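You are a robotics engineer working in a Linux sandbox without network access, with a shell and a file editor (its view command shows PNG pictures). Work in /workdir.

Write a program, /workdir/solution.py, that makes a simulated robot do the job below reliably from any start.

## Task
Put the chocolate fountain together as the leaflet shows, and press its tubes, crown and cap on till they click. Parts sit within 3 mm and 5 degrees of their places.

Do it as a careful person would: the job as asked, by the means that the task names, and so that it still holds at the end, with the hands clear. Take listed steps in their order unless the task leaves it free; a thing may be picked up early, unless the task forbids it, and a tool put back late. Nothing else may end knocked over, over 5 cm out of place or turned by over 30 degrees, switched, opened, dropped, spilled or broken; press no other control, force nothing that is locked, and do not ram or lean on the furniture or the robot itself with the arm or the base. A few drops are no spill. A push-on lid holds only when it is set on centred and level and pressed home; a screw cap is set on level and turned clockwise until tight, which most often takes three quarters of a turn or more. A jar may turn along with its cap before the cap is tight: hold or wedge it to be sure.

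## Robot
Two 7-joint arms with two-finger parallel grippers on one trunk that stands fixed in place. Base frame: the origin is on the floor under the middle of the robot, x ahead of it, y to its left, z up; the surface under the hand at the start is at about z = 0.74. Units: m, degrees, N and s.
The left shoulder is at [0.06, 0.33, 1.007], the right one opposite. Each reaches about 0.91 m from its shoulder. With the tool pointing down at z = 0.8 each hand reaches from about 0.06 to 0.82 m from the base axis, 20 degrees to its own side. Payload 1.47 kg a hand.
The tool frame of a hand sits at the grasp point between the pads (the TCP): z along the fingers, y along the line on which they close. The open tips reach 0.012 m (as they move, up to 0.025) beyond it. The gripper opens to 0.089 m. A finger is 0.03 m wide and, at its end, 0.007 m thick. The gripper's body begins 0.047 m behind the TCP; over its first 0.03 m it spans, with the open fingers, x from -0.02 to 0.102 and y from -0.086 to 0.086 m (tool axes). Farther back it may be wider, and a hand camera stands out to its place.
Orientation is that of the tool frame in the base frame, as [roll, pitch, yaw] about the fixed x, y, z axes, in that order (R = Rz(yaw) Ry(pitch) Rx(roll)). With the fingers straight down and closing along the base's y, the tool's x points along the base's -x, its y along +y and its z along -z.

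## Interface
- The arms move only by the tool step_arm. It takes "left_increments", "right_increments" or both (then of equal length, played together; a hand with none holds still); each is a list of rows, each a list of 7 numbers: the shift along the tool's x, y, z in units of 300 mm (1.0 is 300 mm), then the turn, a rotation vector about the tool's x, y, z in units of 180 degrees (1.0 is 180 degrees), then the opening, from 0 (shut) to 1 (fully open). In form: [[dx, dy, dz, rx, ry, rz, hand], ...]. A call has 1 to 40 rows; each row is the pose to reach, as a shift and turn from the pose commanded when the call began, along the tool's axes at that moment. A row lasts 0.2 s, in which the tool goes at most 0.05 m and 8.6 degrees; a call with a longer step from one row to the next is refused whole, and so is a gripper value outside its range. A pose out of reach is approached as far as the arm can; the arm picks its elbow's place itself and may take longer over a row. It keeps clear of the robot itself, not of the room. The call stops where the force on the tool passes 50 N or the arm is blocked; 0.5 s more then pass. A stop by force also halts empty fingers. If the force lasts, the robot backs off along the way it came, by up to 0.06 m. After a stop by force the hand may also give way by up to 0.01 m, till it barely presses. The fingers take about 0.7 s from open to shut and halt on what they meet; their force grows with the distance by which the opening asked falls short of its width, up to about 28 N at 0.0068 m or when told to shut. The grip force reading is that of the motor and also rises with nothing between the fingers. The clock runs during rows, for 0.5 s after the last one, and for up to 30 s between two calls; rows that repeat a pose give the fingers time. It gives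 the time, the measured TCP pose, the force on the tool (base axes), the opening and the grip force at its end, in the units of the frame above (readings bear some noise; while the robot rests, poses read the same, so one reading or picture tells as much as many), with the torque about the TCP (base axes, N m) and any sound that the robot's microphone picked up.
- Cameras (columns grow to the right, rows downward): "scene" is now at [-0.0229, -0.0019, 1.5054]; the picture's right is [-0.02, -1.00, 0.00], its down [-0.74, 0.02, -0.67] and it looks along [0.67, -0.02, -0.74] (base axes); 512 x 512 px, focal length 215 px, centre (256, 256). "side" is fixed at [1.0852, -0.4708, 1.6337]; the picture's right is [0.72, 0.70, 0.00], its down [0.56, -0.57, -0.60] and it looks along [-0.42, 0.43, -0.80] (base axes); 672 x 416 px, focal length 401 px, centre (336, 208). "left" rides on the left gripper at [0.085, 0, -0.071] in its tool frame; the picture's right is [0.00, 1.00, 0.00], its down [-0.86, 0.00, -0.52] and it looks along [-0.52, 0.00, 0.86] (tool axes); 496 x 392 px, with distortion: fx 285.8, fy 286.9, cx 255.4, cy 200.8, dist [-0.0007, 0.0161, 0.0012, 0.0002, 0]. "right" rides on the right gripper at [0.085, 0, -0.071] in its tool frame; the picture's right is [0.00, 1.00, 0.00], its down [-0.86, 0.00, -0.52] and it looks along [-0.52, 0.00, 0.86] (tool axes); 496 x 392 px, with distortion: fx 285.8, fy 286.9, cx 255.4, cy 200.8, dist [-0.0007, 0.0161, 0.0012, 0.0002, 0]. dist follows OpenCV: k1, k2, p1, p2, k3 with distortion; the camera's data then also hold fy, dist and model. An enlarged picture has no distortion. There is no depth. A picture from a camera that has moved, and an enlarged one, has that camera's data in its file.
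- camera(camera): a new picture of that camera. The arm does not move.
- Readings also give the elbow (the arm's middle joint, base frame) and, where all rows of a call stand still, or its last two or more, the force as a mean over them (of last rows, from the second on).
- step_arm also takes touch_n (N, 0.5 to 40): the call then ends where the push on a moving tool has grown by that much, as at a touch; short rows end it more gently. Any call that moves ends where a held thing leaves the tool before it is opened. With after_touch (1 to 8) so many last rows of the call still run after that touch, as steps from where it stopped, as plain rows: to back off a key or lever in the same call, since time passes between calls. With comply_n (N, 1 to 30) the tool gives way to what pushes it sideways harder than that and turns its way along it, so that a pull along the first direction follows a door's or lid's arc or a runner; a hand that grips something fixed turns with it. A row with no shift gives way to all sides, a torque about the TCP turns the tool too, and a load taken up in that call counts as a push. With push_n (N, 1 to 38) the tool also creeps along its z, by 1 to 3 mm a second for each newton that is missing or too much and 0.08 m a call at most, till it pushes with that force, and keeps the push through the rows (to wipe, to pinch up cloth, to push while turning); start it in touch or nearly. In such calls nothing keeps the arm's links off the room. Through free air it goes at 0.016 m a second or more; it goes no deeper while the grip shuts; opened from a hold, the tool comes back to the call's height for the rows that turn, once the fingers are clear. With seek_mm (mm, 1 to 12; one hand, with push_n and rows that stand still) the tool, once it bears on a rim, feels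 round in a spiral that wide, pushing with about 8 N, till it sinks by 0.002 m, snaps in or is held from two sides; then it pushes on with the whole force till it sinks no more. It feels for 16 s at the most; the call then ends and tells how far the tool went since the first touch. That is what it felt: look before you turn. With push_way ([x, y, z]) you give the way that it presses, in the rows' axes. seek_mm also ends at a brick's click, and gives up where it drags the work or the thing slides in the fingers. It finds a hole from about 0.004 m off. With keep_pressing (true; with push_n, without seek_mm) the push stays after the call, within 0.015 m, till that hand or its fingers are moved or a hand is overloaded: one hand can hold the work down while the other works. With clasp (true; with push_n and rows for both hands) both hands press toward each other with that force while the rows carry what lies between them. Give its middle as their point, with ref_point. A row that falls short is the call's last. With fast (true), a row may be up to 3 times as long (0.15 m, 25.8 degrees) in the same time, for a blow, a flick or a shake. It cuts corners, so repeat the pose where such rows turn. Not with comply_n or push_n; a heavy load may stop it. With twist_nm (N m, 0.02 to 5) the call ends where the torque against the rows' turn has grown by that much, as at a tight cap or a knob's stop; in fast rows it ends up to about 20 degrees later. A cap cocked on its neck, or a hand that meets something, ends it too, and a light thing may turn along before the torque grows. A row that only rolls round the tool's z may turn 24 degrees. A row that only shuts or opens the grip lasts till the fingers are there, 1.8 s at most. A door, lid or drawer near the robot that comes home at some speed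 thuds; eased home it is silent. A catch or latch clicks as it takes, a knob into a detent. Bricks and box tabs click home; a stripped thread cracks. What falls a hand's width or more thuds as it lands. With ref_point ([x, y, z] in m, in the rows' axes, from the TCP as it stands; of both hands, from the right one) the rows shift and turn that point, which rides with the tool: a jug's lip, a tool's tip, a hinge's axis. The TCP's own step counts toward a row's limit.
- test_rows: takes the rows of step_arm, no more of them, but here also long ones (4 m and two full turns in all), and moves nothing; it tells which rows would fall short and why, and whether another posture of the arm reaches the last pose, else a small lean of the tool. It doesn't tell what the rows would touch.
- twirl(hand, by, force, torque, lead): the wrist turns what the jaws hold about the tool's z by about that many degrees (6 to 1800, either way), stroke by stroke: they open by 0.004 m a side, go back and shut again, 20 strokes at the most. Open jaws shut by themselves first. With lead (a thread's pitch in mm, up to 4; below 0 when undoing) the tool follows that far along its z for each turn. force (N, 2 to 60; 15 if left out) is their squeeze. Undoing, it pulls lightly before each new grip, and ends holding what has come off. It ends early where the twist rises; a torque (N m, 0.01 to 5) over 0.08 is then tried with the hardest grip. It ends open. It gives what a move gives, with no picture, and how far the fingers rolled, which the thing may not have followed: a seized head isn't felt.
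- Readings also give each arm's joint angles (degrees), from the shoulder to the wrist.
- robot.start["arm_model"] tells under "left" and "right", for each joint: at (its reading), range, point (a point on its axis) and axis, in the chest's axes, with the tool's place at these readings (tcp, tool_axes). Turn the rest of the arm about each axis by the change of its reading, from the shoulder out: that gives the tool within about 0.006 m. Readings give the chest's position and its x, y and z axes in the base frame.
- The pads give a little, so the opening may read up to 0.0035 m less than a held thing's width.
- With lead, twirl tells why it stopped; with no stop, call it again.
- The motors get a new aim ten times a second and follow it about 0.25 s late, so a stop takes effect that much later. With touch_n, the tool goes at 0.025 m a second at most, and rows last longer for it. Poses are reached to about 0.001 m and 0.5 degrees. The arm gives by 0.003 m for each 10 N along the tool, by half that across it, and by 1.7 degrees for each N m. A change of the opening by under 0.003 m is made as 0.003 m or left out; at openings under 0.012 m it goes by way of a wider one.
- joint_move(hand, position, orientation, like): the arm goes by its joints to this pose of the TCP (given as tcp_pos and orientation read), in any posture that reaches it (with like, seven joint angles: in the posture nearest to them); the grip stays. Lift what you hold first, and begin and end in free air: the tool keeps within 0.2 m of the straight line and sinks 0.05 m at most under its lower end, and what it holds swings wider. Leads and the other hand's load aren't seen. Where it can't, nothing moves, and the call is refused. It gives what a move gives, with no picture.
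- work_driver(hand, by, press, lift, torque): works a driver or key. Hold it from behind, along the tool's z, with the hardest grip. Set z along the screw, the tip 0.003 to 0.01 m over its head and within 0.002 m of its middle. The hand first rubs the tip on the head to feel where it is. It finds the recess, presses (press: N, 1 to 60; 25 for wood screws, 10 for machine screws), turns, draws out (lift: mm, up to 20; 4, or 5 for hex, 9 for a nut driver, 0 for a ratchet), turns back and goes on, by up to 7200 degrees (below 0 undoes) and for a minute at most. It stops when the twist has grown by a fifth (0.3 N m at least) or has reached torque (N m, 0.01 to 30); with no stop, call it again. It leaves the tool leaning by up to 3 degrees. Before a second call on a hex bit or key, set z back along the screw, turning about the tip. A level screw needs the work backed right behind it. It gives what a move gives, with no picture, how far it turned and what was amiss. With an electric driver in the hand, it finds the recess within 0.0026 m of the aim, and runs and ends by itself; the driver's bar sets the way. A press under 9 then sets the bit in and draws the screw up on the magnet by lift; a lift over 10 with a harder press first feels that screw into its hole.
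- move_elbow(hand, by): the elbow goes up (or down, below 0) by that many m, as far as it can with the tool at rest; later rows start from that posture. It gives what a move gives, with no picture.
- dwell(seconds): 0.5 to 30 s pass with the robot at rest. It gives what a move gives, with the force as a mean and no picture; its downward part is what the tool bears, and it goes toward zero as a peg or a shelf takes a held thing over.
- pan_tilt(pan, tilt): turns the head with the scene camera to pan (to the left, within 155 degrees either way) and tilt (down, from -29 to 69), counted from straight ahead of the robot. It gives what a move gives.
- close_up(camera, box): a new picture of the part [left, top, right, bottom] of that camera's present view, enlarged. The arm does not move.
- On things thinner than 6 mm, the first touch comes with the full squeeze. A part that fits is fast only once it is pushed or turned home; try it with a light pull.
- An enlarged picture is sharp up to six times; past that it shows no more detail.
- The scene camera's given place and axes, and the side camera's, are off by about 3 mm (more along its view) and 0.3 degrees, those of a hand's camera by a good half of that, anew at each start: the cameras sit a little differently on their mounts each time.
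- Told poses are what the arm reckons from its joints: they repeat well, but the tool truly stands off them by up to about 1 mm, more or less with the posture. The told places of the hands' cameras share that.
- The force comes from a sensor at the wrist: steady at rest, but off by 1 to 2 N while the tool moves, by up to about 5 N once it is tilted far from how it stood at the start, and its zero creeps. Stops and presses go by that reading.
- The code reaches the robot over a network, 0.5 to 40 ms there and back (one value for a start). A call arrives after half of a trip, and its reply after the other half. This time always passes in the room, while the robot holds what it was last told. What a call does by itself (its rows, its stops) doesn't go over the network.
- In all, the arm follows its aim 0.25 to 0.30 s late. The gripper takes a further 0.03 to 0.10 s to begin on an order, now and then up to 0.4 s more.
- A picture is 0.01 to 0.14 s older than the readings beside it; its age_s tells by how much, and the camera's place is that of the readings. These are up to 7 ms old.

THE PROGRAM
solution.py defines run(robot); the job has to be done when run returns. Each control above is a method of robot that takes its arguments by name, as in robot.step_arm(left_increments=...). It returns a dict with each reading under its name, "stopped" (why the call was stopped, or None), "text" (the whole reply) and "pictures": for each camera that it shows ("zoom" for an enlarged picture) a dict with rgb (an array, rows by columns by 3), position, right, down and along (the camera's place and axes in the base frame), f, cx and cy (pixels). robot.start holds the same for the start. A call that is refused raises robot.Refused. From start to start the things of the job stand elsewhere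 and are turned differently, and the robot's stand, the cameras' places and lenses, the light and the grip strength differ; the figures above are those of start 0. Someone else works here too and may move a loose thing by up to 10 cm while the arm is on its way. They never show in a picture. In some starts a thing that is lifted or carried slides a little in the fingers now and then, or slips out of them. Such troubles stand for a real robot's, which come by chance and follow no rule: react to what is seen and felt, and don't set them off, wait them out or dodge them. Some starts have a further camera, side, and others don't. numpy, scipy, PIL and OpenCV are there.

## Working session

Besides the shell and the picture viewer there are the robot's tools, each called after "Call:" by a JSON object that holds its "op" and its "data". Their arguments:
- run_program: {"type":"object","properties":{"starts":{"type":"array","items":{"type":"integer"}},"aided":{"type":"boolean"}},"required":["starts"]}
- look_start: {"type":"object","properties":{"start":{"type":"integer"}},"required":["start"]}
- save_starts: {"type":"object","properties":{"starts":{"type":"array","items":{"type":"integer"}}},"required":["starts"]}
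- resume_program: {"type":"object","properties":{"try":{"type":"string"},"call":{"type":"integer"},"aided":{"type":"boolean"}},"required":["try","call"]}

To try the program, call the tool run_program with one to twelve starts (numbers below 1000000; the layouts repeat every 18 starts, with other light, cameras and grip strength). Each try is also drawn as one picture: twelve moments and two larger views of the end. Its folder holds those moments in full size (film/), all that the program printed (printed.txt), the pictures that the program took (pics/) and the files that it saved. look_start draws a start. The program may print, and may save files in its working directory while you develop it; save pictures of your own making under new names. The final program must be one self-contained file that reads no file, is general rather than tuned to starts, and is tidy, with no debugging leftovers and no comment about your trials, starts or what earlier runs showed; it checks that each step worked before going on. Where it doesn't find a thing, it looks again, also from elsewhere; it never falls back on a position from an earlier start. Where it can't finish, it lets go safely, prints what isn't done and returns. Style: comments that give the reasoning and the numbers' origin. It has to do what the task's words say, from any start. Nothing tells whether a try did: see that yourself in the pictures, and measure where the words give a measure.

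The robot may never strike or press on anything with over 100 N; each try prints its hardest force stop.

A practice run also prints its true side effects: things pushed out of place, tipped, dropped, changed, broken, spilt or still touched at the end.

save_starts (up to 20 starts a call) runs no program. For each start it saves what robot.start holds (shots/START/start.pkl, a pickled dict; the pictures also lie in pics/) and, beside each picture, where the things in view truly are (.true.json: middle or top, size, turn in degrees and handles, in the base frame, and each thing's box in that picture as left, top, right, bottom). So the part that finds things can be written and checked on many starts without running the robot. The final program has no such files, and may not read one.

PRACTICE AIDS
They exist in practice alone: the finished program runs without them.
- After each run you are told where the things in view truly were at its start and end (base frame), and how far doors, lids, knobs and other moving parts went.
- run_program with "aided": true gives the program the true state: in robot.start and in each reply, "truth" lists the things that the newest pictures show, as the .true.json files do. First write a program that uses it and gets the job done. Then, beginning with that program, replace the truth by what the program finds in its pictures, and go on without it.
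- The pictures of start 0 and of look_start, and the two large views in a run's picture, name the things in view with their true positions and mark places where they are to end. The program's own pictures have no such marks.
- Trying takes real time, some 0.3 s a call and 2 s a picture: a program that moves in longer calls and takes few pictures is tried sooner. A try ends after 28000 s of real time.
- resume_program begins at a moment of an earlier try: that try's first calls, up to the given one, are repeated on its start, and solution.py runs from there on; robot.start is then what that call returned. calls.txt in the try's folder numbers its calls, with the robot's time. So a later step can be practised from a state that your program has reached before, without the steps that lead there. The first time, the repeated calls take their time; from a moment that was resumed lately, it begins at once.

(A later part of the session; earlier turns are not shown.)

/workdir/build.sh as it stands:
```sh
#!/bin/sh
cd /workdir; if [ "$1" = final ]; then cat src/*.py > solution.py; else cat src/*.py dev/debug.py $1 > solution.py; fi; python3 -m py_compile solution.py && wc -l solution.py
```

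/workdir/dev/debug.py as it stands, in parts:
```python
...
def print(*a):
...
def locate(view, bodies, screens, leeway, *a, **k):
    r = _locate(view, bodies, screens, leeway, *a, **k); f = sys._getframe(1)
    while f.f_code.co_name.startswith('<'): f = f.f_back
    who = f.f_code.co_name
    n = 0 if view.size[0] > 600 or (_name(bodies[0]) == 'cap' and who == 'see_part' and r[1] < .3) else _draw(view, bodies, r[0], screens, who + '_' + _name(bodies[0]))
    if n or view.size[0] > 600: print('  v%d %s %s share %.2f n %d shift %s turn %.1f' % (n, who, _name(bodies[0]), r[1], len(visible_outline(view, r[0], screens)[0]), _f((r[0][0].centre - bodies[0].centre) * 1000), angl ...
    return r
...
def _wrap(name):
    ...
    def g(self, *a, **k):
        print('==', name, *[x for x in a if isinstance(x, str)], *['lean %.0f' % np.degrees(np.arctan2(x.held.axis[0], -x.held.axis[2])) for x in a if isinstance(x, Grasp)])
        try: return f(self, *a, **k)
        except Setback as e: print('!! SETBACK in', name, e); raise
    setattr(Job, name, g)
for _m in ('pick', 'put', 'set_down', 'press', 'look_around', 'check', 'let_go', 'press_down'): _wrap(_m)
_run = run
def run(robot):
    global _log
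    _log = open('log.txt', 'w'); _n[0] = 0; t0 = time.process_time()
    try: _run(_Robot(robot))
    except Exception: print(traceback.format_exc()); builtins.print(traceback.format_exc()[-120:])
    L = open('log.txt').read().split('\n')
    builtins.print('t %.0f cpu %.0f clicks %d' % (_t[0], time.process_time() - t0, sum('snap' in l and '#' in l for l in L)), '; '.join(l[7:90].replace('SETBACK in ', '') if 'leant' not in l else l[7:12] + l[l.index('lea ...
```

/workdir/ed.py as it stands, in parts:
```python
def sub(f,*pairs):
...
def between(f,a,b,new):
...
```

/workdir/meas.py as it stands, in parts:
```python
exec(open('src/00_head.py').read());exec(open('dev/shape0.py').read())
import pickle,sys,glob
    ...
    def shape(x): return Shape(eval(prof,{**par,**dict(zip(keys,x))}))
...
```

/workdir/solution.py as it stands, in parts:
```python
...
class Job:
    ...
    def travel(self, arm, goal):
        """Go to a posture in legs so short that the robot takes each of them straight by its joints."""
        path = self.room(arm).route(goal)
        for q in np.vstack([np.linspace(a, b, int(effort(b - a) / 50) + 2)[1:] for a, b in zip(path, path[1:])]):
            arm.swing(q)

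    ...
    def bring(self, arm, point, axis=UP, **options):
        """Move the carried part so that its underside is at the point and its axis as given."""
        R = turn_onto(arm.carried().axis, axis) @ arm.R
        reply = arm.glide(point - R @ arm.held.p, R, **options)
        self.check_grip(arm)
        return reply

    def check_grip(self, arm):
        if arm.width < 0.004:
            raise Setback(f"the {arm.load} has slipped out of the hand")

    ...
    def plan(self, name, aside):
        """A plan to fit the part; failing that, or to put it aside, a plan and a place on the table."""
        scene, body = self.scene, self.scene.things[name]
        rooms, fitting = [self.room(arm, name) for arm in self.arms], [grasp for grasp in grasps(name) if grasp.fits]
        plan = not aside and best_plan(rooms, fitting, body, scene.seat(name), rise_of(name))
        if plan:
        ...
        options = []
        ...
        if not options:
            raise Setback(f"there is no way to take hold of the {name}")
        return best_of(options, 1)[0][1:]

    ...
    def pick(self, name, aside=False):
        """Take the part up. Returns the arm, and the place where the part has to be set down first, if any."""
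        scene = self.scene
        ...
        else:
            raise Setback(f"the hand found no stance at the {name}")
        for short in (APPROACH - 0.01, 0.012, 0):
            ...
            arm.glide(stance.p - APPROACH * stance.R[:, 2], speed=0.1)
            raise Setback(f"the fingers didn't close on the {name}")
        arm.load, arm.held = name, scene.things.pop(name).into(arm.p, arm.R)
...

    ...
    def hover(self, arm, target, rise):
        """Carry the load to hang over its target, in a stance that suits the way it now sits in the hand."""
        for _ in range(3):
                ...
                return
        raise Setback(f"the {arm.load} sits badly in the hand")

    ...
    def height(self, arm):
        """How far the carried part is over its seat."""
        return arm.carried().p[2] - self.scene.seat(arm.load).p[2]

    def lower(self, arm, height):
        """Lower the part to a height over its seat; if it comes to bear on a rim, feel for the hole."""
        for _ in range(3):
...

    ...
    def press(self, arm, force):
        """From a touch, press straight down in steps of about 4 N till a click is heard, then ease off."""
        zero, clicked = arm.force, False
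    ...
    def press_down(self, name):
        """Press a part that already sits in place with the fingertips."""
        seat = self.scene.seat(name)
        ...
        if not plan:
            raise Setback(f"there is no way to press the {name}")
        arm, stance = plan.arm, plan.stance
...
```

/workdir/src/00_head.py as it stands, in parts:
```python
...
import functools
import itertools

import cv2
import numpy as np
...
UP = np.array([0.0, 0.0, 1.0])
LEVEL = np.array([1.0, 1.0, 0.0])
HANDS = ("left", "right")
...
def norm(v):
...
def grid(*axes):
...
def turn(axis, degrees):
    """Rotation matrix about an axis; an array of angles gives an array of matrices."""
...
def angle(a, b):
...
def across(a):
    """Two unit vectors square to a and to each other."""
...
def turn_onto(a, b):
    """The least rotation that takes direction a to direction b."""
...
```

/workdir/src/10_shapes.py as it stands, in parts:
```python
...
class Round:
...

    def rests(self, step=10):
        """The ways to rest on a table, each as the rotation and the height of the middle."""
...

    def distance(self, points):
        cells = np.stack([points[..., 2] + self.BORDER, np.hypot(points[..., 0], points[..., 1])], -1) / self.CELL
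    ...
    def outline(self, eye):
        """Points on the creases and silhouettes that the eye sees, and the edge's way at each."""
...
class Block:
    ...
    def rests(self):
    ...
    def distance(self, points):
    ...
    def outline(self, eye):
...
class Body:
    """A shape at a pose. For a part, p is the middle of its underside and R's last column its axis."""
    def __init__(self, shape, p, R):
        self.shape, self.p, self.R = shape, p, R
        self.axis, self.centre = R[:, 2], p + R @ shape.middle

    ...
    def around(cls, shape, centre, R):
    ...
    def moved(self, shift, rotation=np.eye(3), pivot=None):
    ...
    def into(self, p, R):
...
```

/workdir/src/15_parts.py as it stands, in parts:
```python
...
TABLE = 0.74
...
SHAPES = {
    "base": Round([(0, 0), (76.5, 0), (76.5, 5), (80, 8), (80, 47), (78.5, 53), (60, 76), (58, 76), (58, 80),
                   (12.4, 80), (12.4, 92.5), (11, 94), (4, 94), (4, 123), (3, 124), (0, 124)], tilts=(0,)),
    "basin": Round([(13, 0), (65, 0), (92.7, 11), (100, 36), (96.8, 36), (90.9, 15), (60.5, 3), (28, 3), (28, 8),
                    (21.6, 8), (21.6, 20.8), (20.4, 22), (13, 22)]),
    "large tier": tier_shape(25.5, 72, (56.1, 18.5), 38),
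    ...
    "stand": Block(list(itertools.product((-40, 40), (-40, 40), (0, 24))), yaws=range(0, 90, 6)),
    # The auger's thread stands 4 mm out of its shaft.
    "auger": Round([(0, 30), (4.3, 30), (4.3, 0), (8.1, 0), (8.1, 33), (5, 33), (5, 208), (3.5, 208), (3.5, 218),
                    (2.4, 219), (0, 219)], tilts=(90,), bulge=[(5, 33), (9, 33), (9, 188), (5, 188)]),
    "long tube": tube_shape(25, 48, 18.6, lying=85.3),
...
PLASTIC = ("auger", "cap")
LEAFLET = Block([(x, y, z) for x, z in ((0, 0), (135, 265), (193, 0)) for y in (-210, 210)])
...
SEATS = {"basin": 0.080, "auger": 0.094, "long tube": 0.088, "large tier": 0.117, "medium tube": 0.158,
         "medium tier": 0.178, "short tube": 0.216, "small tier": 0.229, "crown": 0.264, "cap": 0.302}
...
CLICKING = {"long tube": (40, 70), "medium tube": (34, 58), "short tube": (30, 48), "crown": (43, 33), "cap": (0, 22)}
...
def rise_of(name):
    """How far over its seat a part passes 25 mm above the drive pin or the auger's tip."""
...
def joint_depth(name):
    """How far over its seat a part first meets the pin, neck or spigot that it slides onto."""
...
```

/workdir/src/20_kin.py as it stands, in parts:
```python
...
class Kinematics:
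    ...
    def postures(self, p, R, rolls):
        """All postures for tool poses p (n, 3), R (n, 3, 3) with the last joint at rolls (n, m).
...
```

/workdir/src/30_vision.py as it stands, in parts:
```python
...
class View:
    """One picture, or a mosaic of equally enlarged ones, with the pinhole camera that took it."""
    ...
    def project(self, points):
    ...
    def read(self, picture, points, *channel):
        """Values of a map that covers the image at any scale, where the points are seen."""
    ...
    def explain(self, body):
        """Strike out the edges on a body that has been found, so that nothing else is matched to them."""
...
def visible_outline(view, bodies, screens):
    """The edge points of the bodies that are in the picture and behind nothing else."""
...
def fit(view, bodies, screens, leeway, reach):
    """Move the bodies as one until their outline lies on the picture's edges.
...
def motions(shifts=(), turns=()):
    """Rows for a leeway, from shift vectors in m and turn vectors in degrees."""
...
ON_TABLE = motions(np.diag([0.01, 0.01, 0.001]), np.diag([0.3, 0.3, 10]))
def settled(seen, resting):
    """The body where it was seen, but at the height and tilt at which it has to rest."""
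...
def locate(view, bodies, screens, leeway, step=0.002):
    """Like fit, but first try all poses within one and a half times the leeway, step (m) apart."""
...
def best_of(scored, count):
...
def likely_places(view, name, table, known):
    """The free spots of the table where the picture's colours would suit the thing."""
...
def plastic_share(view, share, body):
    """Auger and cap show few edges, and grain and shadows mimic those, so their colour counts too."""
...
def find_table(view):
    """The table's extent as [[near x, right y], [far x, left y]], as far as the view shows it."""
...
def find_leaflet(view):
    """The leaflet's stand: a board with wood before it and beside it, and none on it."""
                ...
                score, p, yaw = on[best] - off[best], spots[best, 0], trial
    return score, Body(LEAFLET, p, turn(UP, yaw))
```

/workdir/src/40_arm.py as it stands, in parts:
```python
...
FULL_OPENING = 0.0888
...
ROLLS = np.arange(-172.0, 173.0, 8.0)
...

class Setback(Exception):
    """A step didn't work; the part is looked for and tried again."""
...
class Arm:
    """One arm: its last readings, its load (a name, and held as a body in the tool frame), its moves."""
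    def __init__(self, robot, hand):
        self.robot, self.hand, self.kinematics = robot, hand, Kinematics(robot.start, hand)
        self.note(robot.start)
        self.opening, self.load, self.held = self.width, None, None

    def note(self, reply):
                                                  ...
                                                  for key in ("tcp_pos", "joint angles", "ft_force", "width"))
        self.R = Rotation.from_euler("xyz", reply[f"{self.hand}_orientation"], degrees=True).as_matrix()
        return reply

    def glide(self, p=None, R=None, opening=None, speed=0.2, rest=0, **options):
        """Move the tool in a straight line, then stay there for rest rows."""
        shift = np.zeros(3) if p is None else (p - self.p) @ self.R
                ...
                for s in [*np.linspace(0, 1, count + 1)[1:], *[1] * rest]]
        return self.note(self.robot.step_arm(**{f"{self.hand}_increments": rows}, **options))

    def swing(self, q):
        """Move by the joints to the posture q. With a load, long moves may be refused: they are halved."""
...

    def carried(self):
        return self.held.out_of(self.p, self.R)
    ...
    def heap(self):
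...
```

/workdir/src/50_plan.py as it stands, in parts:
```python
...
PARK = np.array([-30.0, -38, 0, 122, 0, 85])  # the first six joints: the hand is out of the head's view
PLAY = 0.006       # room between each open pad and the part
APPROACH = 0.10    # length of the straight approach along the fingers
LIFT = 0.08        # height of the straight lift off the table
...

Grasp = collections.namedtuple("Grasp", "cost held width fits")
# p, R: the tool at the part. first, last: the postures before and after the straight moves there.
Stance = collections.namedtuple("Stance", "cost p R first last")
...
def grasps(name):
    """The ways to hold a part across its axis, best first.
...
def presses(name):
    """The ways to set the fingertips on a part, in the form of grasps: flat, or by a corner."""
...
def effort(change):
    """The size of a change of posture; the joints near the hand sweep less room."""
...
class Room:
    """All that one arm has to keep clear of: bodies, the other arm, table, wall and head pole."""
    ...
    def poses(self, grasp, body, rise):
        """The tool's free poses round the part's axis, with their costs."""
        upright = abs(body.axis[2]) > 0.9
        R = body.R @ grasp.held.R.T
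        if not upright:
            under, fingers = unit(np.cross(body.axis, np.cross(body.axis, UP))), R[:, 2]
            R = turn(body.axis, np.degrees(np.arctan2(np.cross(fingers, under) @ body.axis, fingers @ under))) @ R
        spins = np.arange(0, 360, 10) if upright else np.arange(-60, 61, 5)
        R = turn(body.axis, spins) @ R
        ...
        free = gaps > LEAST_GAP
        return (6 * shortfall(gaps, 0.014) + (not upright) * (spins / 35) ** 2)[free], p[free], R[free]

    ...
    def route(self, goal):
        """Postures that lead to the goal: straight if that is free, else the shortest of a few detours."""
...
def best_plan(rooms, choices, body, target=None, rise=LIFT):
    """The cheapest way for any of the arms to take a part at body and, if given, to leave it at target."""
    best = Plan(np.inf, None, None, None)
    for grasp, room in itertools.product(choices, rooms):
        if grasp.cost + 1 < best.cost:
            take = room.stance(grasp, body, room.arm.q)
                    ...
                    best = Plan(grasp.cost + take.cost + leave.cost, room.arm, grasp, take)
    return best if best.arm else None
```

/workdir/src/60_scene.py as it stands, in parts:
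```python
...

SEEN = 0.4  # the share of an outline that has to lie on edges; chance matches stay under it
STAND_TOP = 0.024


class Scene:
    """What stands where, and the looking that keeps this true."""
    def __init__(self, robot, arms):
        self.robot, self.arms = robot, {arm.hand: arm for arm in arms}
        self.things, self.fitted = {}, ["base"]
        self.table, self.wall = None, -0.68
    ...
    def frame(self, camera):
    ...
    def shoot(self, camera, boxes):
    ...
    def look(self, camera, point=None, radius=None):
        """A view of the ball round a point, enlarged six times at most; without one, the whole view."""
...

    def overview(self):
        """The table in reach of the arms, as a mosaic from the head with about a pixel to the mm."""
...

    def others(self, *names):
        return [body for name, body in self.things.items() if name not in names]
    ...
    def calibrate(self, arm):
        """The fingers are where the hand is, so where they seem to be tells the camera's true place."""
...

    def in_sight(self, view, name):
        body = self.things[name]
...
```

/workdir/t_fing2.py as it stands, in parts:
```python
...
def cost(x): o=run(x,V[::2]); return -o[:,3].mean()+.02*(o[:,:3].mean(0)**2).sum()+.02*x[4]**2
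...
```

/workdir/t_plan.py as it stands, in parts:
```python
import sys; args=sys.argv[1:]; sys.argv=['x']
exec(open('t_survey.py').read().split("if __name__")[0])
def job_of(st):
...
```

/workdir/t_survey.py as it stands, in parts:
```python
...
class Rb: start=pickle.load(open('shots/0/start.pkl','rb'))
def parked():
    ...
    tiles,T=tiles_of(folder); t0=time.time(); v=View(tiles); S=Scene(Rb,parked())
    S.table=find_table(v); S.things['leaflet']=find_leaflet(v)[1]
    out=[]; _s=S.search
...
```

```bash
cd /workdir && python3 - <<'E'
from ed import *
sub('src/15_parts.py',"""(8.1, 33), (5, 33), (5, 208), (3.5, 208), (3.5, 218),
                    (2.4, 219), (0, 219)], tilts=(90,), bulge""","""(8.1, 33), (5.35, 33), (5.35, 208), (3.5, 208),
                    (3.5, 218), (2.4, 219), (0, 219)], tilts=(90,), bulge""","The auger's thread stands 4 mm out of its shaft.","The auger's thread is 18 mm across.")
between('src/10_shapes.py','    def rests(self, step=10):','    def distance(','''    def rests(self, step=10, tilts=None):
        """The ways to rest on a table, step degrees apart, each as the rotation and the height of the middle."""
        for tilt in tilts or self.tilts:
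            c, s = np.cos(np.radians(tilt)), np.sin(np.radians(tilt))
            height = np.max(self.rz[:, 0] * s - (self.rz[:, 1] - self.height / 2) * c)
            for yaw in range(0, 360, step if tilt % 180 else 360):
                yield turn(UP, yaw) @ turn([0, 1, 0], tilt), height

''')
sub('src/40_arm.py','''        self.note(robot.start)
''','''        self.clicks = 0
        self.note(robot.start)
''','''degrees=True).as_matrix()
        return reply
''','''degrees=True).as_matrix()
        self.clicks += bool(re.search(r"^heard.*(snap|click)", reply["text"], re.MULTILINE))
        return reply
''')
sub('src/00_head.py','import itertools\n','import itertools\nimport re\n')
between('src/60_scene.py','    def in_sight(',None,'''    def missing(self):
        loads = [arm.load for arm in self.arms.values()]
        return [name for name in SHAPES if name not in self.things and name not in loads]

    def loose(self):
        return [name for name in SHAPES if name in self.things and name not in self.fitted]

    def in_sight(self, view, name):
        body = self.things[name]
        return len(visible_outline(view, [body], self.screens(name))[0]) > 0.55 * len(body.outline(view.eye)[0])

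    def shift(self, names, by):
        for name in names:
            self.things[name] = self.things[name].moved(by)

    # ----- The whole table

    def survey(self, view):
        """Confirm the things that the view shows, and search it for those that aren't where they were."""
        if "base" in self.things:
            self.follow_fountain(view)
            due = next((name for name in SEATS if name not in self.fitted), None)
            if due in self.missing():
                self.see_on_fountain(view, due)
        for name in self.loose():
            if self.in_sight(view, name):
                body = self.things.pop(name)
                (seen,), share = locate(view, [body], self.screens(), 0.7 * ON_TABLE, 0.004)
                self.accept(name, share + 0.05, settled(seen, body))
        for body in self.others("stand"):
            view.explain(body)
        for name in self.missing():
            if self.accept(name, *self.search(view, name)):
                view.explain(self.things[name])

    def accept(self, name, share, body):
        if share > SEEN:
            self.things[name] = body
        self.sure[name] = share > SURE
        return share > SEEN

    def search(self, view, name):
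        """The best match in the view for a thing, with the share of its outline that is seen."""
        if name == "auger" and "stand" in self.things:
            share, body = self.auger_on(view, self.things["stand"])
            if share > SEEN:
                return share, body
        found = find(view, SHAPES[name], likely_places(view, name, self.table, self.others()), self.screens())
        if name in PLASTIC:
            found = [(plastic_share(view, share, body), body) for share, body in found]
        if name == "stand" and "auger" not in self.fitted:
            # A plain brown block is easily mistaken; the auger that stands on it is not.
            found = [(share + self.auger_on(view, body)[0], body) for share, body in found]
        return best_of([*found, (0.0, None)], 1)[0]

    def auger_on(self, view, stand):
        auger = Body(SHAPES["auger"], stand.p + stand.shape.height * UP, np.eye(3))
        leeway = motions(0.002 * np.eye(3)[:2], 0.3 * np.eye(3)[:2])
        (seen,), share = fit(view, [auger], self.screens("auger", "stand"), leeway, 0.003)
        return plastic_share(view, share, seen), settled(seen, auger)

    # ----- The fountain

    def fountain_error(self, view, leeway=0.006):
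        """How far the fountain seems to stand from where it is thought to, or None if it isn't seen."""
        # The auger may lean by a degree on its pin, so it is left out.
        bodies = [self.things[name] for name in self.fitted if name != "auger"]
        screens, step = self.screens(*self.fitted), max(0.002, leeway / 25)
        seen, share = locate(view, bodies, screens, motions(np.diag([leeway, leeway, 0.001])), step)
        if share > SEEN and len(visible_outline(view, seen, screens)[0]) > 45:
            return seen[0].p - bodies[0].p
        return None

    def follow_fountain(self, view):
        """Tell whether someone has moved the fountain, and if so, note where to."""
        for leeway in (0.006, 0.08):
            error = self.fountain_error(view, leeway)
            if error is not None and norm(error * LEVEL) < 0.004:
                return False
        if error is not None:
            self.shift(self.fitted, error * LEVEL)
        return error is not None

    def see_fountain(self, arm, name):
        """Measure the place for a part with the camera that has measured the part: its errors cancel."""
        error = self.fountain_error(self.look(arm.hand, self.seat(name).p, 0.05))
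        if error is not None:
            self.shift(self.fitted, error * LEVEL)

    def see_on_fountain(self, view, name):
        """Look for a part on its seat, where it counts as fitted, or hanging askew above that."""
        seat, screens = self.seat(name), self.screens(name)
        (home,), share = locate(view, [seat], screens, motions(np.diag([0.0007, 0.0007, 0.002]), np.eye(3)[:2]))
        # The task allows 3 mm and 5 degrees. A part that has yet to click stands 1.5 mm high.
        if share > SEEN - 0.05 and norm(home.p - seat.p - 0.0005 * UP) < 0.003 and angle(home.axis, UP) < 4:
            self.things[name] = seat
            self.fitted.append(name)
            return
        leeway = motions(np.diag([0.005, 0.005, 0.012]), 10 * np.eye(3)[:2])
        (askew,), share = locate(view, [seat.moved(0.016 * UP)], screens, leeway, 0.003)
        if share > SURE:
            self.accept(name, share, askew)

    # ----- Single parts, from close by

    def see_part(self, arm, name):
        body = self.things.pop(name)
        view = self.look(arm.hand, body.centre, 1.2 * body.shape.size + 0.012)
        # From afar the cap is hardly more than a dark spot, and its ends look alike.
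        yaws = range(0, 360, 30 if name == "cap" and body.lying else 360)
        body, share = max((self.measure(view, name, body.moved(0, turn(UP, yaw))) for yaw in yaws),
                          key=lambda result: result[1])
        if share < SEEN:
            raise Setback(f"the {name} isn't where it was")
        self.things[name] = body

    def see_neighbours(self, arm, name):
        """Measure the things beside a part too, as the hand may have to pass them by a few mm."""
        near = [other for other in self.loose()
                if other != name and self.things[other].distance(self.things[name].centre) < 0.1]
        view = self.look(arm.hand) if near else None
        for other in near:
            body, share = self.measure(view, other, self.things[other])
            if share > SURE and self.in_sight(view, other):
                self.things[other] = body

    def measure(self, view, name, body):
        turns = np.diag([0.3, 0.3, 10]) if body.lying or name == "stand" else 0.15 * np.eye(3)
        (seen,), share = locate(view, [body], self.screens(name), motions(0.01 * np.eye(3)[:2], turns))
        return seen, share

    def see_load(self, arm):
        """Measure how the part sits in the hand: it can slide and swivel in the plane of the pads."""
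        body, screens = arm.carried(), self.others() + [arm.heap()]
        view = self.look(arm.hand, body.centre, 1.2 * body.shape.size + 0.008)
        results = []
        for slide, swivel in ((0.002, 0.2), (0.008, 12)):
            leeway = motions(np.diag([slide, 0.0007, slide]) @ arm.R.T, np.diag([0.5, swivel, 0.5]) @ arm.R.T)
            results.append(locate(view, [body], screens, leeway, 0.0015))
        ((still,), still_share), ((free,), free_share) = results
        # Depth and lean toward the camera show only faintly, so a change has to earn its place.
        seen, share = (free, free_share) if free_share > still_share + 0.02 else (still, still_share)
        if share < SEEN - 0.1:
            raise Setback(f"the {arm.load} isn't seen in the hand")
        arm.held = seen.into(arm.p, arm.R)
''')
sub('src/60_scene.py','''SEEN = 0.4  # the share of an outline that has to lie on edges; chance matches stay under it
STAND_TOP = 0.024
''','''SEEN = 0.4   # the share of an outline that has to lie on edges; chance matches mostly stay under it
SURE = 0.52  # a thing that is found with less than this is looked at from elsewhere too
''','self.things, self.fitted = {}, ["base"]','self.things, self.sure, self.fitted = {}, {}, ["base"]')
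sub('src/10_shapes.py',"self.axis, self.centre = R[:, 2], p + R @ shape.middle","self.axis, self.centre, self.lying = R[:, 2], p + R @ shape.middle, abs(R[2, 2]) < 0.9")
s=open('src/50_plan.py').read().replace("        upright = abs(body.axis[2]) > 0.9\n","").replace("if not upright:","if body.lying:").replace("np.arange(0, 360, 10) if upright else np.arange(-60, 61, 5)","np.arange(-60, 61, 5) if body.lying else np.arange(0, 360, 10)").replace("(not upright) *","body.lying *")
s=s.replace("    return best if best.arm else None\n","    return best\n").replace('''to leave it at target."""''','''to leave it at target.

    Where there is none, the plan has no arm and an infinite cost.
    """''')
open('src/50_plan.py','w').write(s)
E
cat > src/70_job.py <<'E'


# ---------------------------------------------------------------------------------------------
# The job
# ---------------------------------------------------------------------------------------------

TOUCH = 5        # N; the force reading wanders by 1 to 2 N while the tool moves
FULL_PRESS = 42  # N; push fits take up to 35 N, and the arm stops by itself at 50 N
ATTEMPTS = 6     # for each step


class Job:
    def __init__(self, robot):
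        self.robot = robot
        self.arms = [Arm(robot, hand) for hand in HANDS]
        self.scene = Scene(robot, self.arms)
        self.done, self.earlier_clicks = [], 0

    def other(self, arm):
        return self.arms[arm is self.arms[0]]

    def room(self, arm, *without):
        return Room(arm, self.scene.others(*without), self.other(arm), self.scene.wall)

    def rooms(self, *without):
        return [self.room(arm, *without) for arm in self.arms]

    def clicks(self):
        """The clicks that were heard since the last part was brought over the fountain."""
        return sum(arm.clicks for arm in self.arms) - self.earlier_clicks

    # ----- Getting about

    def travel(self, arm, goal):
        """Go to a posture in legs so short that the robot takes each of them straight by its joints."""
        path = self.room(arm).route(goal)
        for a, b in zip(path, path[1:]):
            for q in np.linspace(a, b, int(effort(b - a) / 45) + 2)[1:]:
                arm.swing(q)

    def park(self, arm):
        if np.abs(PARK - arm.q[:6]).max() > 12:
            self.travel(arm, np.r_[PARK, np.clip(arm.q[6], -150, 150)])

    def send(self, arm, goal, opening):
        """Send an empty hand to work, once the other one is out of the way."""
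        self.park(self.other(arm))
        arm.glide(opening=opening)
        self.travel(arm, goal)

    def bring(self, arm, point, axis=UP, **options):
        """Move the carried part so that its underside is at the point and its axis as given."""
        R = turn_onto(arm.carried().axis, axis) @ arm.R
        stopped = arm.glide(point - R @ arm.held.p, R, **options)
        self.check_grip(arm)
        return stopped

    def check_grip(self, arm):
        if arm.is_shut():
            raise Setback(f"the {arm.load} has slipped out of the hand")

    # ----- Looking

    def clear_the_view(self):
        """Raise the hands over the tallest part, park them, and calibrate their cameras."""
        for arm in self.arms:
            calibrated = self.scene.calibrate(arm)
            arm.glide(np.r_[arm.p[:2], 1.15])
            self.park(arm)
            if not calibrated:
                self.scene.calibrate(arm)

    def get_bearings(self):
        """Find everything, then measure the base from close by and set the head camera right by that."""
        scene = self.scene
        if "base" not in scene.things:
            self.look_around()
        base = scene.find("base")
        plan = best_plan(self.rooms(), grasps("basin"), scene.seat("basin"))
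        if not plan.arm:
            raise Setback("the base is out of reach")
        self.send(plan.arm, plan.stance.first, FULL_OPENING)
        error = scene.fountain_error(scene.look(plan.arm.hand, base.centre, 0.11), 0.012)
        if error is None:
            raise Setback("the base isn't where it was")
        scene.shift(["base"], error * LEVEL)
        self.park(plan.arm)
        error = scene.fountain_error(scene.look("scene", base.centre, 0.15), 0.012)
        if error is None:
            raise Setback("the base isn't where it was")
        scene.offsets["scene"] -= error
        scene.shift([name for name in scene.things if name != "base"], -error * LEVEL)

    def views(self):
        """Views of the table: from the head, then from the hands, held high over its far and near parts."""
        yield self.scene.overview()
        # A hand camera looks 31 degrees off its fingers, so with this turn it looks straight down.
        R = turn([0, 1, 0], -31) @ turn([1, 0, 0], 180)
        for (x, y), (arm, side) in itertools.product(((0.72, 0.14), (0.5, 0.3)), zip(self.arms, (1, -1))):
            (q,) = arm.kinematics.postures(np.array([[x, side * y, 1.12]]), R[None], ROLLS[None])
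            self.send(arm, q[np.nanargmin(effort(q - np.r_[PARK, 0]))], FULL_OPENING)
            yield self.scene.mosaic(arm.hand)

    def look_around(self):
        """Survey the table from one place after another until the base and all loose parts are sure."""
        scene = self.scene
        for arm in self.arms:
            self.park(arm)
        for view in self.views():
            scene.survey(view)
            if "base" in scene.things and all(scene.sure[name] for name in SEATS if name not in scene.fitted):
                break

    # ----- Taking and leaving parts

    def plan(self, name, aside):
        """A plan to fit the part; failing that, or to put it aside, a plan and a place on the table."""
        seat, body, rooms = self.scene.seat(name), self.scene.find(name), self.rooms(name)
        fitting = [grasp for grasp in grasps(name) if grasp.fits]
        plan = best_plan(rooms, [] if aside else fitting, body, seat, rise_of(name))
        if plan.arm:
            return plan, None
        usable = [(-best_plan(rooms, [grasp], body).cost, grasp) for grasp in grasps(name)]
        usable = [grasp for merit, grasp in best_of(usable, 12) if np.isfinite(merit)]
        options = []
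        for place in self.free_places(name, [tilt for tilt in body.shape.tilts if tilt < 180]):
            plan = best_plan(rooms, usable, body, place)
            sequel = best_plan(rooms, fitting if plan.arm else [], place, seat, rise_of(name))
            if sequel.arm:
                options.append((-plan.cost - sequel.cost, plan, place))
        if not options:
            raise Setback(f"there is no way to take hold of the {name}")
        return best_of(options, 1)[0][1:]

    def free_places(self, name, tilts):
        """The ways for a part to rest at the two spots with room all round that are handiest for the hands."""
        (near, right), (_, left) = self.scene.table
        spots = grid(np.arange(near + 0.1, 0.7, 0.02), np.arange(right + 0.1, left - 0.1, 0.02), [TABLE]).reshape(-1, 3)
        bodies = self.scene.others(name) + [self.scene.seat("basin").moved(-SEATS["basin"] * UP)]
        room = np.min([body.distance(spots + 0.015 * UP) for body in bodies], 0)
        for y in (0.15, -0.15):
            spot = spots[np.argmax(room - 0.1 * norm(spots[:, :2] - [0.45, y]))]
            for R, height in SHAPES[name].rests(45, tilts):
                yield Body.around(SHAPES[name], spot + height * UP, R)

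    def face(self, name, aside):
        """Bring a hand before the part and measure that; plan anew if it lies much otherwise than thought."""
        scene = self.scene
        for _ in range(3):
            (_, arm, grasp, stance), place = self.plan(name, aside)
            self.send(arm, stance.first, grasp.width + 2 * PLAY)
            scene.see_part(arm, name)
            scene.see_neighbours(arm, name)
            stance = self.room(arm, name).stance(grasp, scene.things[name], arm.q, travel=0.1)
            if stance and effort(stance.first - arm.q) < 25:
                self.travel(arm, stance.first)
                return arm, grasp, stance, place
        raise Setback(f"the hand found no stance at the {name}")

    def close_on(self, arm, name, grasp, stance):
        """Go in along the fingers, with a last look on the way in case the part has been moved, and grip."""
        way, before = stance.R[:, 2], self.scene.things[name]
        arm.glide(stance.p - 0.04 * way, stance.R, touch_n=TOUCH)
        self.scene.see_part(arm, name)
        body = self.scene.things[name]
        if norm(body.p - before.p) > 0.005 or angle(body.axis, before.axis) > 8:
            raise Setback(f"the {name} has moved")
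        goal = stance.p + body.centre - before.centre
        for short in (0.012, 0):
            if arm.glide(goal - short * way, stance.R, touch_n=TOUCH) and norm(arm.p - goal) > 0.003:
                raise Setback(f"the hand met something on its way to the {name}")
        arm.glide(opening=0, rest=2)
        if abs(arm.width - grasp.width) > 0.003:
            raise Setback(f"the fingers didn't close on the {name}")

    def pick(self, name, aside=False):
        """Take the part up. Returns the arm, and the place where the part has to be set down first, if any."""
        arm, grasp, stance, place = self.face(name, aside)
        try:
            self.close_on(arm, name, grasp, stance)
        except Setback:
            arm.glide(opening=grasp.width + 2 * PLAY)
            arm.glide(stance.p - APPROACH * stance.R[:, 2], speed=0.1)
            raise
        # The closing pads have centred the part between them.
        held = self.scene.things.pop(name).into(arm.p, arm.R)
        arm.load, arm.held = name, held.moved(-held.centre * [0, 1, 0])
        self.lift(arm)
        self.check_grip(arm)
        self.scene.see_load(arm)
        return arm, place

    def lift(self, arm):
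        """Lift the load straight off the table, or all the way off the fountain's pin or auger."""
        off_seat = arm.carried().p - self.scene.seat(arm.load).p
        threaded = norm(off_seat * LEVEL) < 0.03
        arm.glide(arm.p + (max(rise_of(arm.load) - off_seat[2], 0) if threaded else LIFT) * UP, speed=0.06)

    def hover(self, arm, target, rise):
        """Carry the load to hang over its target, in a stance that suits the way it now sits in the hand."""
        for _ in range(3):
            stance = self.room(arm).stance(arm.grasp(), target, arm.q, rise)
            if not stance:
                break
            self.travel(arm, stance.first)
            before = arm.held
            self.check_grip(arm)
            self.scene.see_load(arm)
            if norm(arm.held.p - before.p) < 0.004 and angle(arm.held.axis, before.axis) < 3:
                return
        raise Setback(f"the {arm.load} sits badly in the hand")

    def let_go(self, arm):
        arm.load, arm.held = None, None
        arm.glide(opening=arm.width + 2 * PLAY, rest=1)
        arm.glide(arm.p - APPROACH * arm.R[:, 2], speed=0.1)

    def set_down(self, arm, place):
        self.hover(arm, place, LIFT)
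        self.bring(arm, place.p - 0.006 * UP, place.axis, touch_n=3)
        self.scene.things[arm.load] = place
        self.let_go(arm)

    def put_back(self, arm):
        """Set the load down on the table: so that it rests, or failing that, tilted as it hangs."""
        room = self.room(arm)
        for tilts in ([tilt for tilt in arm.held.shape.tilts if tilt < 180], [angle(arm.carried().axis, UP)]):
            places = self.free_places(arm.load, tilts)
            stances = [(room.stance(arm.grasp(), place, arm.q, LIFT), place) for place in places]
            options = [(-stance.cost, place) for stance, place in stances if stance]
            if options:
                return self.set_down(arm, best_of(options, 1)[0][1])
        raise Setback(f"there is no place to set the {arm.load} down")

    def make_room(self):
        """Put aside the parts that would be much harder to take once the fountain stands over them."""
        scene, order = self.scene, list(SEATS)
        for index, name in enumerate(order):
            if index > 1 and norm(scene.find(name).centre - scene.things["base"].p) < 0.22:
                later = self.rooms(name, *order[:index])
                for room in later:
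                    room.bodies += [scene.seat(part) for part in order[:index]]
                costs = [best_plan(rooms, grasps(name), scene.things[name]).cost for rooms in (self.rooms(name), later)]
                if costs[1] > costs[0] + 3:
                    self.set_down(*self.pick(name, aside=True))

    # ----- Fitting parts

    def height(self, arm):
        """How far the carried part is over its seat."""
        return arm.carried().p[2] - self.scene.seat(arm.load).p[2]

    def lower(self, arm, height):
        """Lower the part to a height over its seat; if it comes to bear on a rim, feel for the hole."""
        for _ in range(3):
            if self.height(arm) < max(height, 0.003):
                return True
            stopped = self.bring(arm, self.scene.seat(arm.load).p + height * UP, touch_n=TOUCH)
            # Rims lie 9 mm or more over the seats, so a touch within 5 mm of the seat is the seat.
            if not stopped or self.height(arm) < 0.005:
                return True
            arm.glide(push_n=8, seek_mm=4, push_way=(-UP @ arm.R).tolist(), rest=3)
            self.check_grip(arm)
            self.scene.see_load(arm)
        return False

    def slide_on(self, arm, name):
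        """Lower the part to 20 mm over its joint, measure both sides of that, and lower it home."""
        depth = joint_depth(name)
        if not self.lower(arm, depth + 0.02):
            return False
        self.scene.see_load(arm)
        self.scene.see_fountain(arm, name)
        # The arm ignores changes under 1 mm, so it is centred in the course of longer steps down.
        return all(self.lower(arm, height) for height in (depth + 0.012, depth + 0.004, -0.004))

    def put(self, arm, name):
        scene = self.scene
        self.earlier_clicks += self.clicks()
        for _ in range(3):
            self.hover(arm, scene.seat(name), rise_of(name))
            if scene.follow_fountain(scene.look("scene", scene.seat("basin").p, 0.22)):
                continue
            self.bring(arm, scene.seat(name).p + (rise_of(name) - 0.004) * UP)
            if self.slide_on(arm, name):
                break
            self.lift(arm)
        else:
            raise Setback(f"the {name} doesn't slide on")
        if "tube" in name:
            # Its flange backs the pads. Crown and cap would slide in them, and are pressed afterwards.
            self.press(arm)
        self.let_go(arm)
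        self.check(arm, name)

    def check(self, arm, name):
        seat = self.scene.seat(name)
        self.scene.see_on_fountain(self.scene.look(arm.hand, seat.centre, 1.2 * seat.shape.size + 0.012), name)
        if name not in self.scene.fitted:
            raise Setback(f"the {name} doesn't sit in its place")

    def press(self, arm):
        """From a touch, press straight down in steps of about 4 N till a click is heard, then ease off."""
        zero = arm.force
        for _ in range(20):
            load = arm.force - zero
            # The arm gives by about 0.2 mm a newton: going with the side force keeps the push straight.
            step = np.r_[0.0002 * load[:2], -0.002]
            if self.clicks() or load[2] > FULL_PRESS - 3 or arm.glide(arm.p + step, rest=2):
                break
        arm.glide(arm.p + 0.0005 * max(arm.force[2] - zero[2], 0) * UP, speed=0.03)

    def press_down(self, name):
        """Press a part that already sits in place with the fingertips."""
        _, arm, grasp, stance = best_plan(self.rooms(name), presses(name), self.scene.seat(name))
        if not arm:
            raise Setback(f"there is no way to press the {name}")
        self.send(arm, stance.first, grasp.width)
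        before = self.scene.seat(name)
        if self.scene.follow_fountain(self.scene.look(arm.hand)):
            raise Setback("the fountain has been moved")
        self.scene.see_fountain(arm, name)
        goal = stance.p + self.scene.seat(name).p - before.p
        for above in (0.015, 0.006, -0.004):
            if arm.glide(goal + above * UP, stance.R, touch_n=3):
                break
        if norm(arm.p - goal) < 0.007:
            self.press(arm)
        arm.glide(arm.p + 0.01 * UP)
        arm.glide(goal - APPROACH * stance.R[:, 2], speed=0.1)
        if not self.clicks():
            raise Setback(f"the {name} doesn't click")

    def install(self, name):
        # A part that lies awkwardly is set down in the open and taken anew, twice at most.
        for _ in range(3):
            if name not in self.scene.fitted:
                arm, place = self.pick(name)
                if place:
                    self.set_down(arm, place)
                else:
                    self.put(arm, name)
        if name not in self.scene.fitted:
            raise Setback(f"there is no way to fit the {name}")
        if name in CLICKING and not self.clicks():
            self.press_down(name)
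        self.earlier_clicks += self.clicks()
        self.done.append(name)

    # ----- Seeing it through

    def empty_hands(self):
        for arm in self.arms:
            if arm.load:
                # Fingers that have lost their load need a moment to shut.
                arm.glide(rest=3)
                if arm.is_shut():
                    self.let_go(arm)
                else:
                    self.lift(arm)
                    self.put_back(arm)

    def persist(self, step, *arguments):
        """Do a step; after a setback, start it afresh with empty hands and a new look at the table."""
        for attempt in range(1, ATTEMPTS + 1):
            try:
                if attempt > 1:
                    self.empty_hands()
                    self.look_around()
                return step(*arguments)
            except Setback:
                if attempt == ATTEMPTS:
                    raise

    def assemble(self):
        self.clear_the_view()
        self.persist(self.get_bearings)
        self.persist(self.make_room)
        for name in SEATS:
            self.persist(self.install, name)

    def withdraw(self):
        self.empty_hands()
        for arm in self.arms:
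            self.park(arm)


def run(robot):
    job = Job(robot)
    for stage in (job.assemble, job.withdraw):
        try:
            stage()
        except (Setback, robot.Refused) as reason:
            print(f"Stopped: {reason}.")
    undone = [name for name in SEATS if name not in job.done]
    print(f"Not done: {', '.join(undone)}." if undone else "The fountain is together.")
E
python3 - <<'E'
from ed import *
sub('src/40_arm.py','''"""Move the tool in a straight line, then stay there for rest rows."""''','''"""Move the tool in a straight line, then stay there for rest rows. Returns why it stopped short, if so."""''',
'''rows}, **options))
''','''rows}, **options))["stopped"]
''','''    def carried(self):''','''    def is_shut(self):
        return self.width < 0.004

    def grasp(self):
        return Grasp(0, self.held, self.width, True)

    def carried(self):''','''class Setback(''','''# held: the part in the tool frame. fits: whether it can be put on the fountain when held like this.
Grasp = collections.namedtuple("Grasp", "cost held width fits")


class Setback(''')
sub('src/40_arm.py','50)])\n\n\n# held','50)])\n\n# held')
sub('src/50_plan.py','Grasp = collections.namedtuple("Grasp", "cost held width fits")\n','')
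between('src/60_scene.py','    def overview(','    def others(','''    def mosaic(self, camera):
        """The camera's whole view, enlarged twice."""
        half = self.lenses[camera].size // 2
        return self.shoot(camera, [[*at, *(at + half)] for at in half * grid([0, 1], [0, 1]).reshape(-1, 2)])

    def overview(self):
        """The table in reach of the arms, as a mosaic from the head with about a pixel to the mm."""
        if "scene" not in self.lenses:
            self.robot.pan_tilt(pan=0, tilt=50)
            self.lenses["scene"] = View([self.robot.camera(camera="scene")["pictures"]["scene"]])
        lens = self.lenses["scene"]
        corners = lens.project(grid([0.25, 1.05], [-0.64, 0.6], [TABLE, TABLE + 0.03]).reshape(-1, 3))
        low, high, side = corners.min(0), corners.max(0), int(0.46 * lens.f)
        counts = np.minimum(np.ceil((high - low) / side - 0.1), lens.size // side).astype(int)
        first = np.clip((low + high - counts * side) / 2, 0, lens.size - counts * side).astype(int)
        tiles = first + side * grid(*map(range, counts)).reshape(-1, 2)
        view = self.shoot("scene", [[*at, *(at + side)] for at in tiles])
        if self.table is None:
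            self.table, self.things["leaflet"] = find_table(view), find_leaflet(view)
            # A wall runs some 0.18 m beyond the table's right edge.
            self.wall = self.table[0, 1] - 0.14
        return view

    def find(self, name):
        if name not in self.things:
            raise Setback(f"the {name} isn't to be seen")
        return self.things[name]

''')
sub('src/30_vision.py','return score, Body(LEAFLET','return Body(LEAFLET')
sub('t_survey.py','find_leaflet(v)[1]','find_leaflet(v)')
sub('dev/debug.py',"'look_around', 'check', 'let_go', 'press_down')","'look_around', 'let_go', 'press_down', 'put_back', 'get_bearings')","if '!!' in l or 'Not done' in l","if ('!!' in l and 'REFUSED joint' not in l) or 'Not done' in l or 'Stopped:' in l or 'together' in l","who == 'see_part' and r[1] < .3","who == 'measure' and r[1] < .6")
sub('dev/debug.py',"    builtins.print('t %.0f cpu %.0f clicks %d' % (_t[0], time.process_time() - t0, sum('snap' in l and '#' in l for l in L))","    builtins.print('t %.0f cpu %.0f clicks %d seeks %d' % (_t[0], time.process_time() - t0, sum('snap' in l and '#' in l for l in L), sum('seek_mm' in l for l in L))")
sub('dev/debug.py',"        try: return f(self, *a, **k)\n","        pickle.dump((name, self.robot.n, {n: (b.p, b.R) for n, b in self.scene.things.items()}, self.scene.table, list(self.scene.fitted), dict(self.scene.offsets), [(x.q, x.width, x.load, x.held and (x.held.p, x.held.R)) for x in self.arms]), open('states.pkl', 'ab'))\n        try: return f(self, *a, **k)\n")
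E
./build.sh; python3 - <<'E'
import sys; sys.argv=['x']
exec(open('t_survey.py').read().split("if __name__")[0])
R = turn([0, 1, 0], -31) @ turn([1, 0, 0], 180); print(R@[-.52,0,.86])
for (x, y), (arm, side) in itertools.product(((0.72, 0.14), (0.5, 0.3)), zip(parked(), (1, -1))):
    (q,) = arm.kinematics.postures(np.array([[x, side * y, 1.12]]), R[None], ROLLS[None]); print(q[np.nanargmin(effort(q - np.r_[PARK, 0]))])
print(Rb.start['text'][:50])
E
```

```text
1723 solution.py
[-0.003 -0.    -1.005]
[  3.984  20.969  19.096  77.196 -20.876  54.782  28.   ]
[  4.073  20.976  19.009  77.175 -20.848  54.786  28.   ]
[-15.001 -31.604  15.845 131.779  10.48   48.013  -4.   ]
[-15.049 -31.612  15.908 131.775  10.515  48.018  -4.   ]
time: 0.0
left_tcp_pos: [0.4404, 0.1417, 1.0521]
l
```

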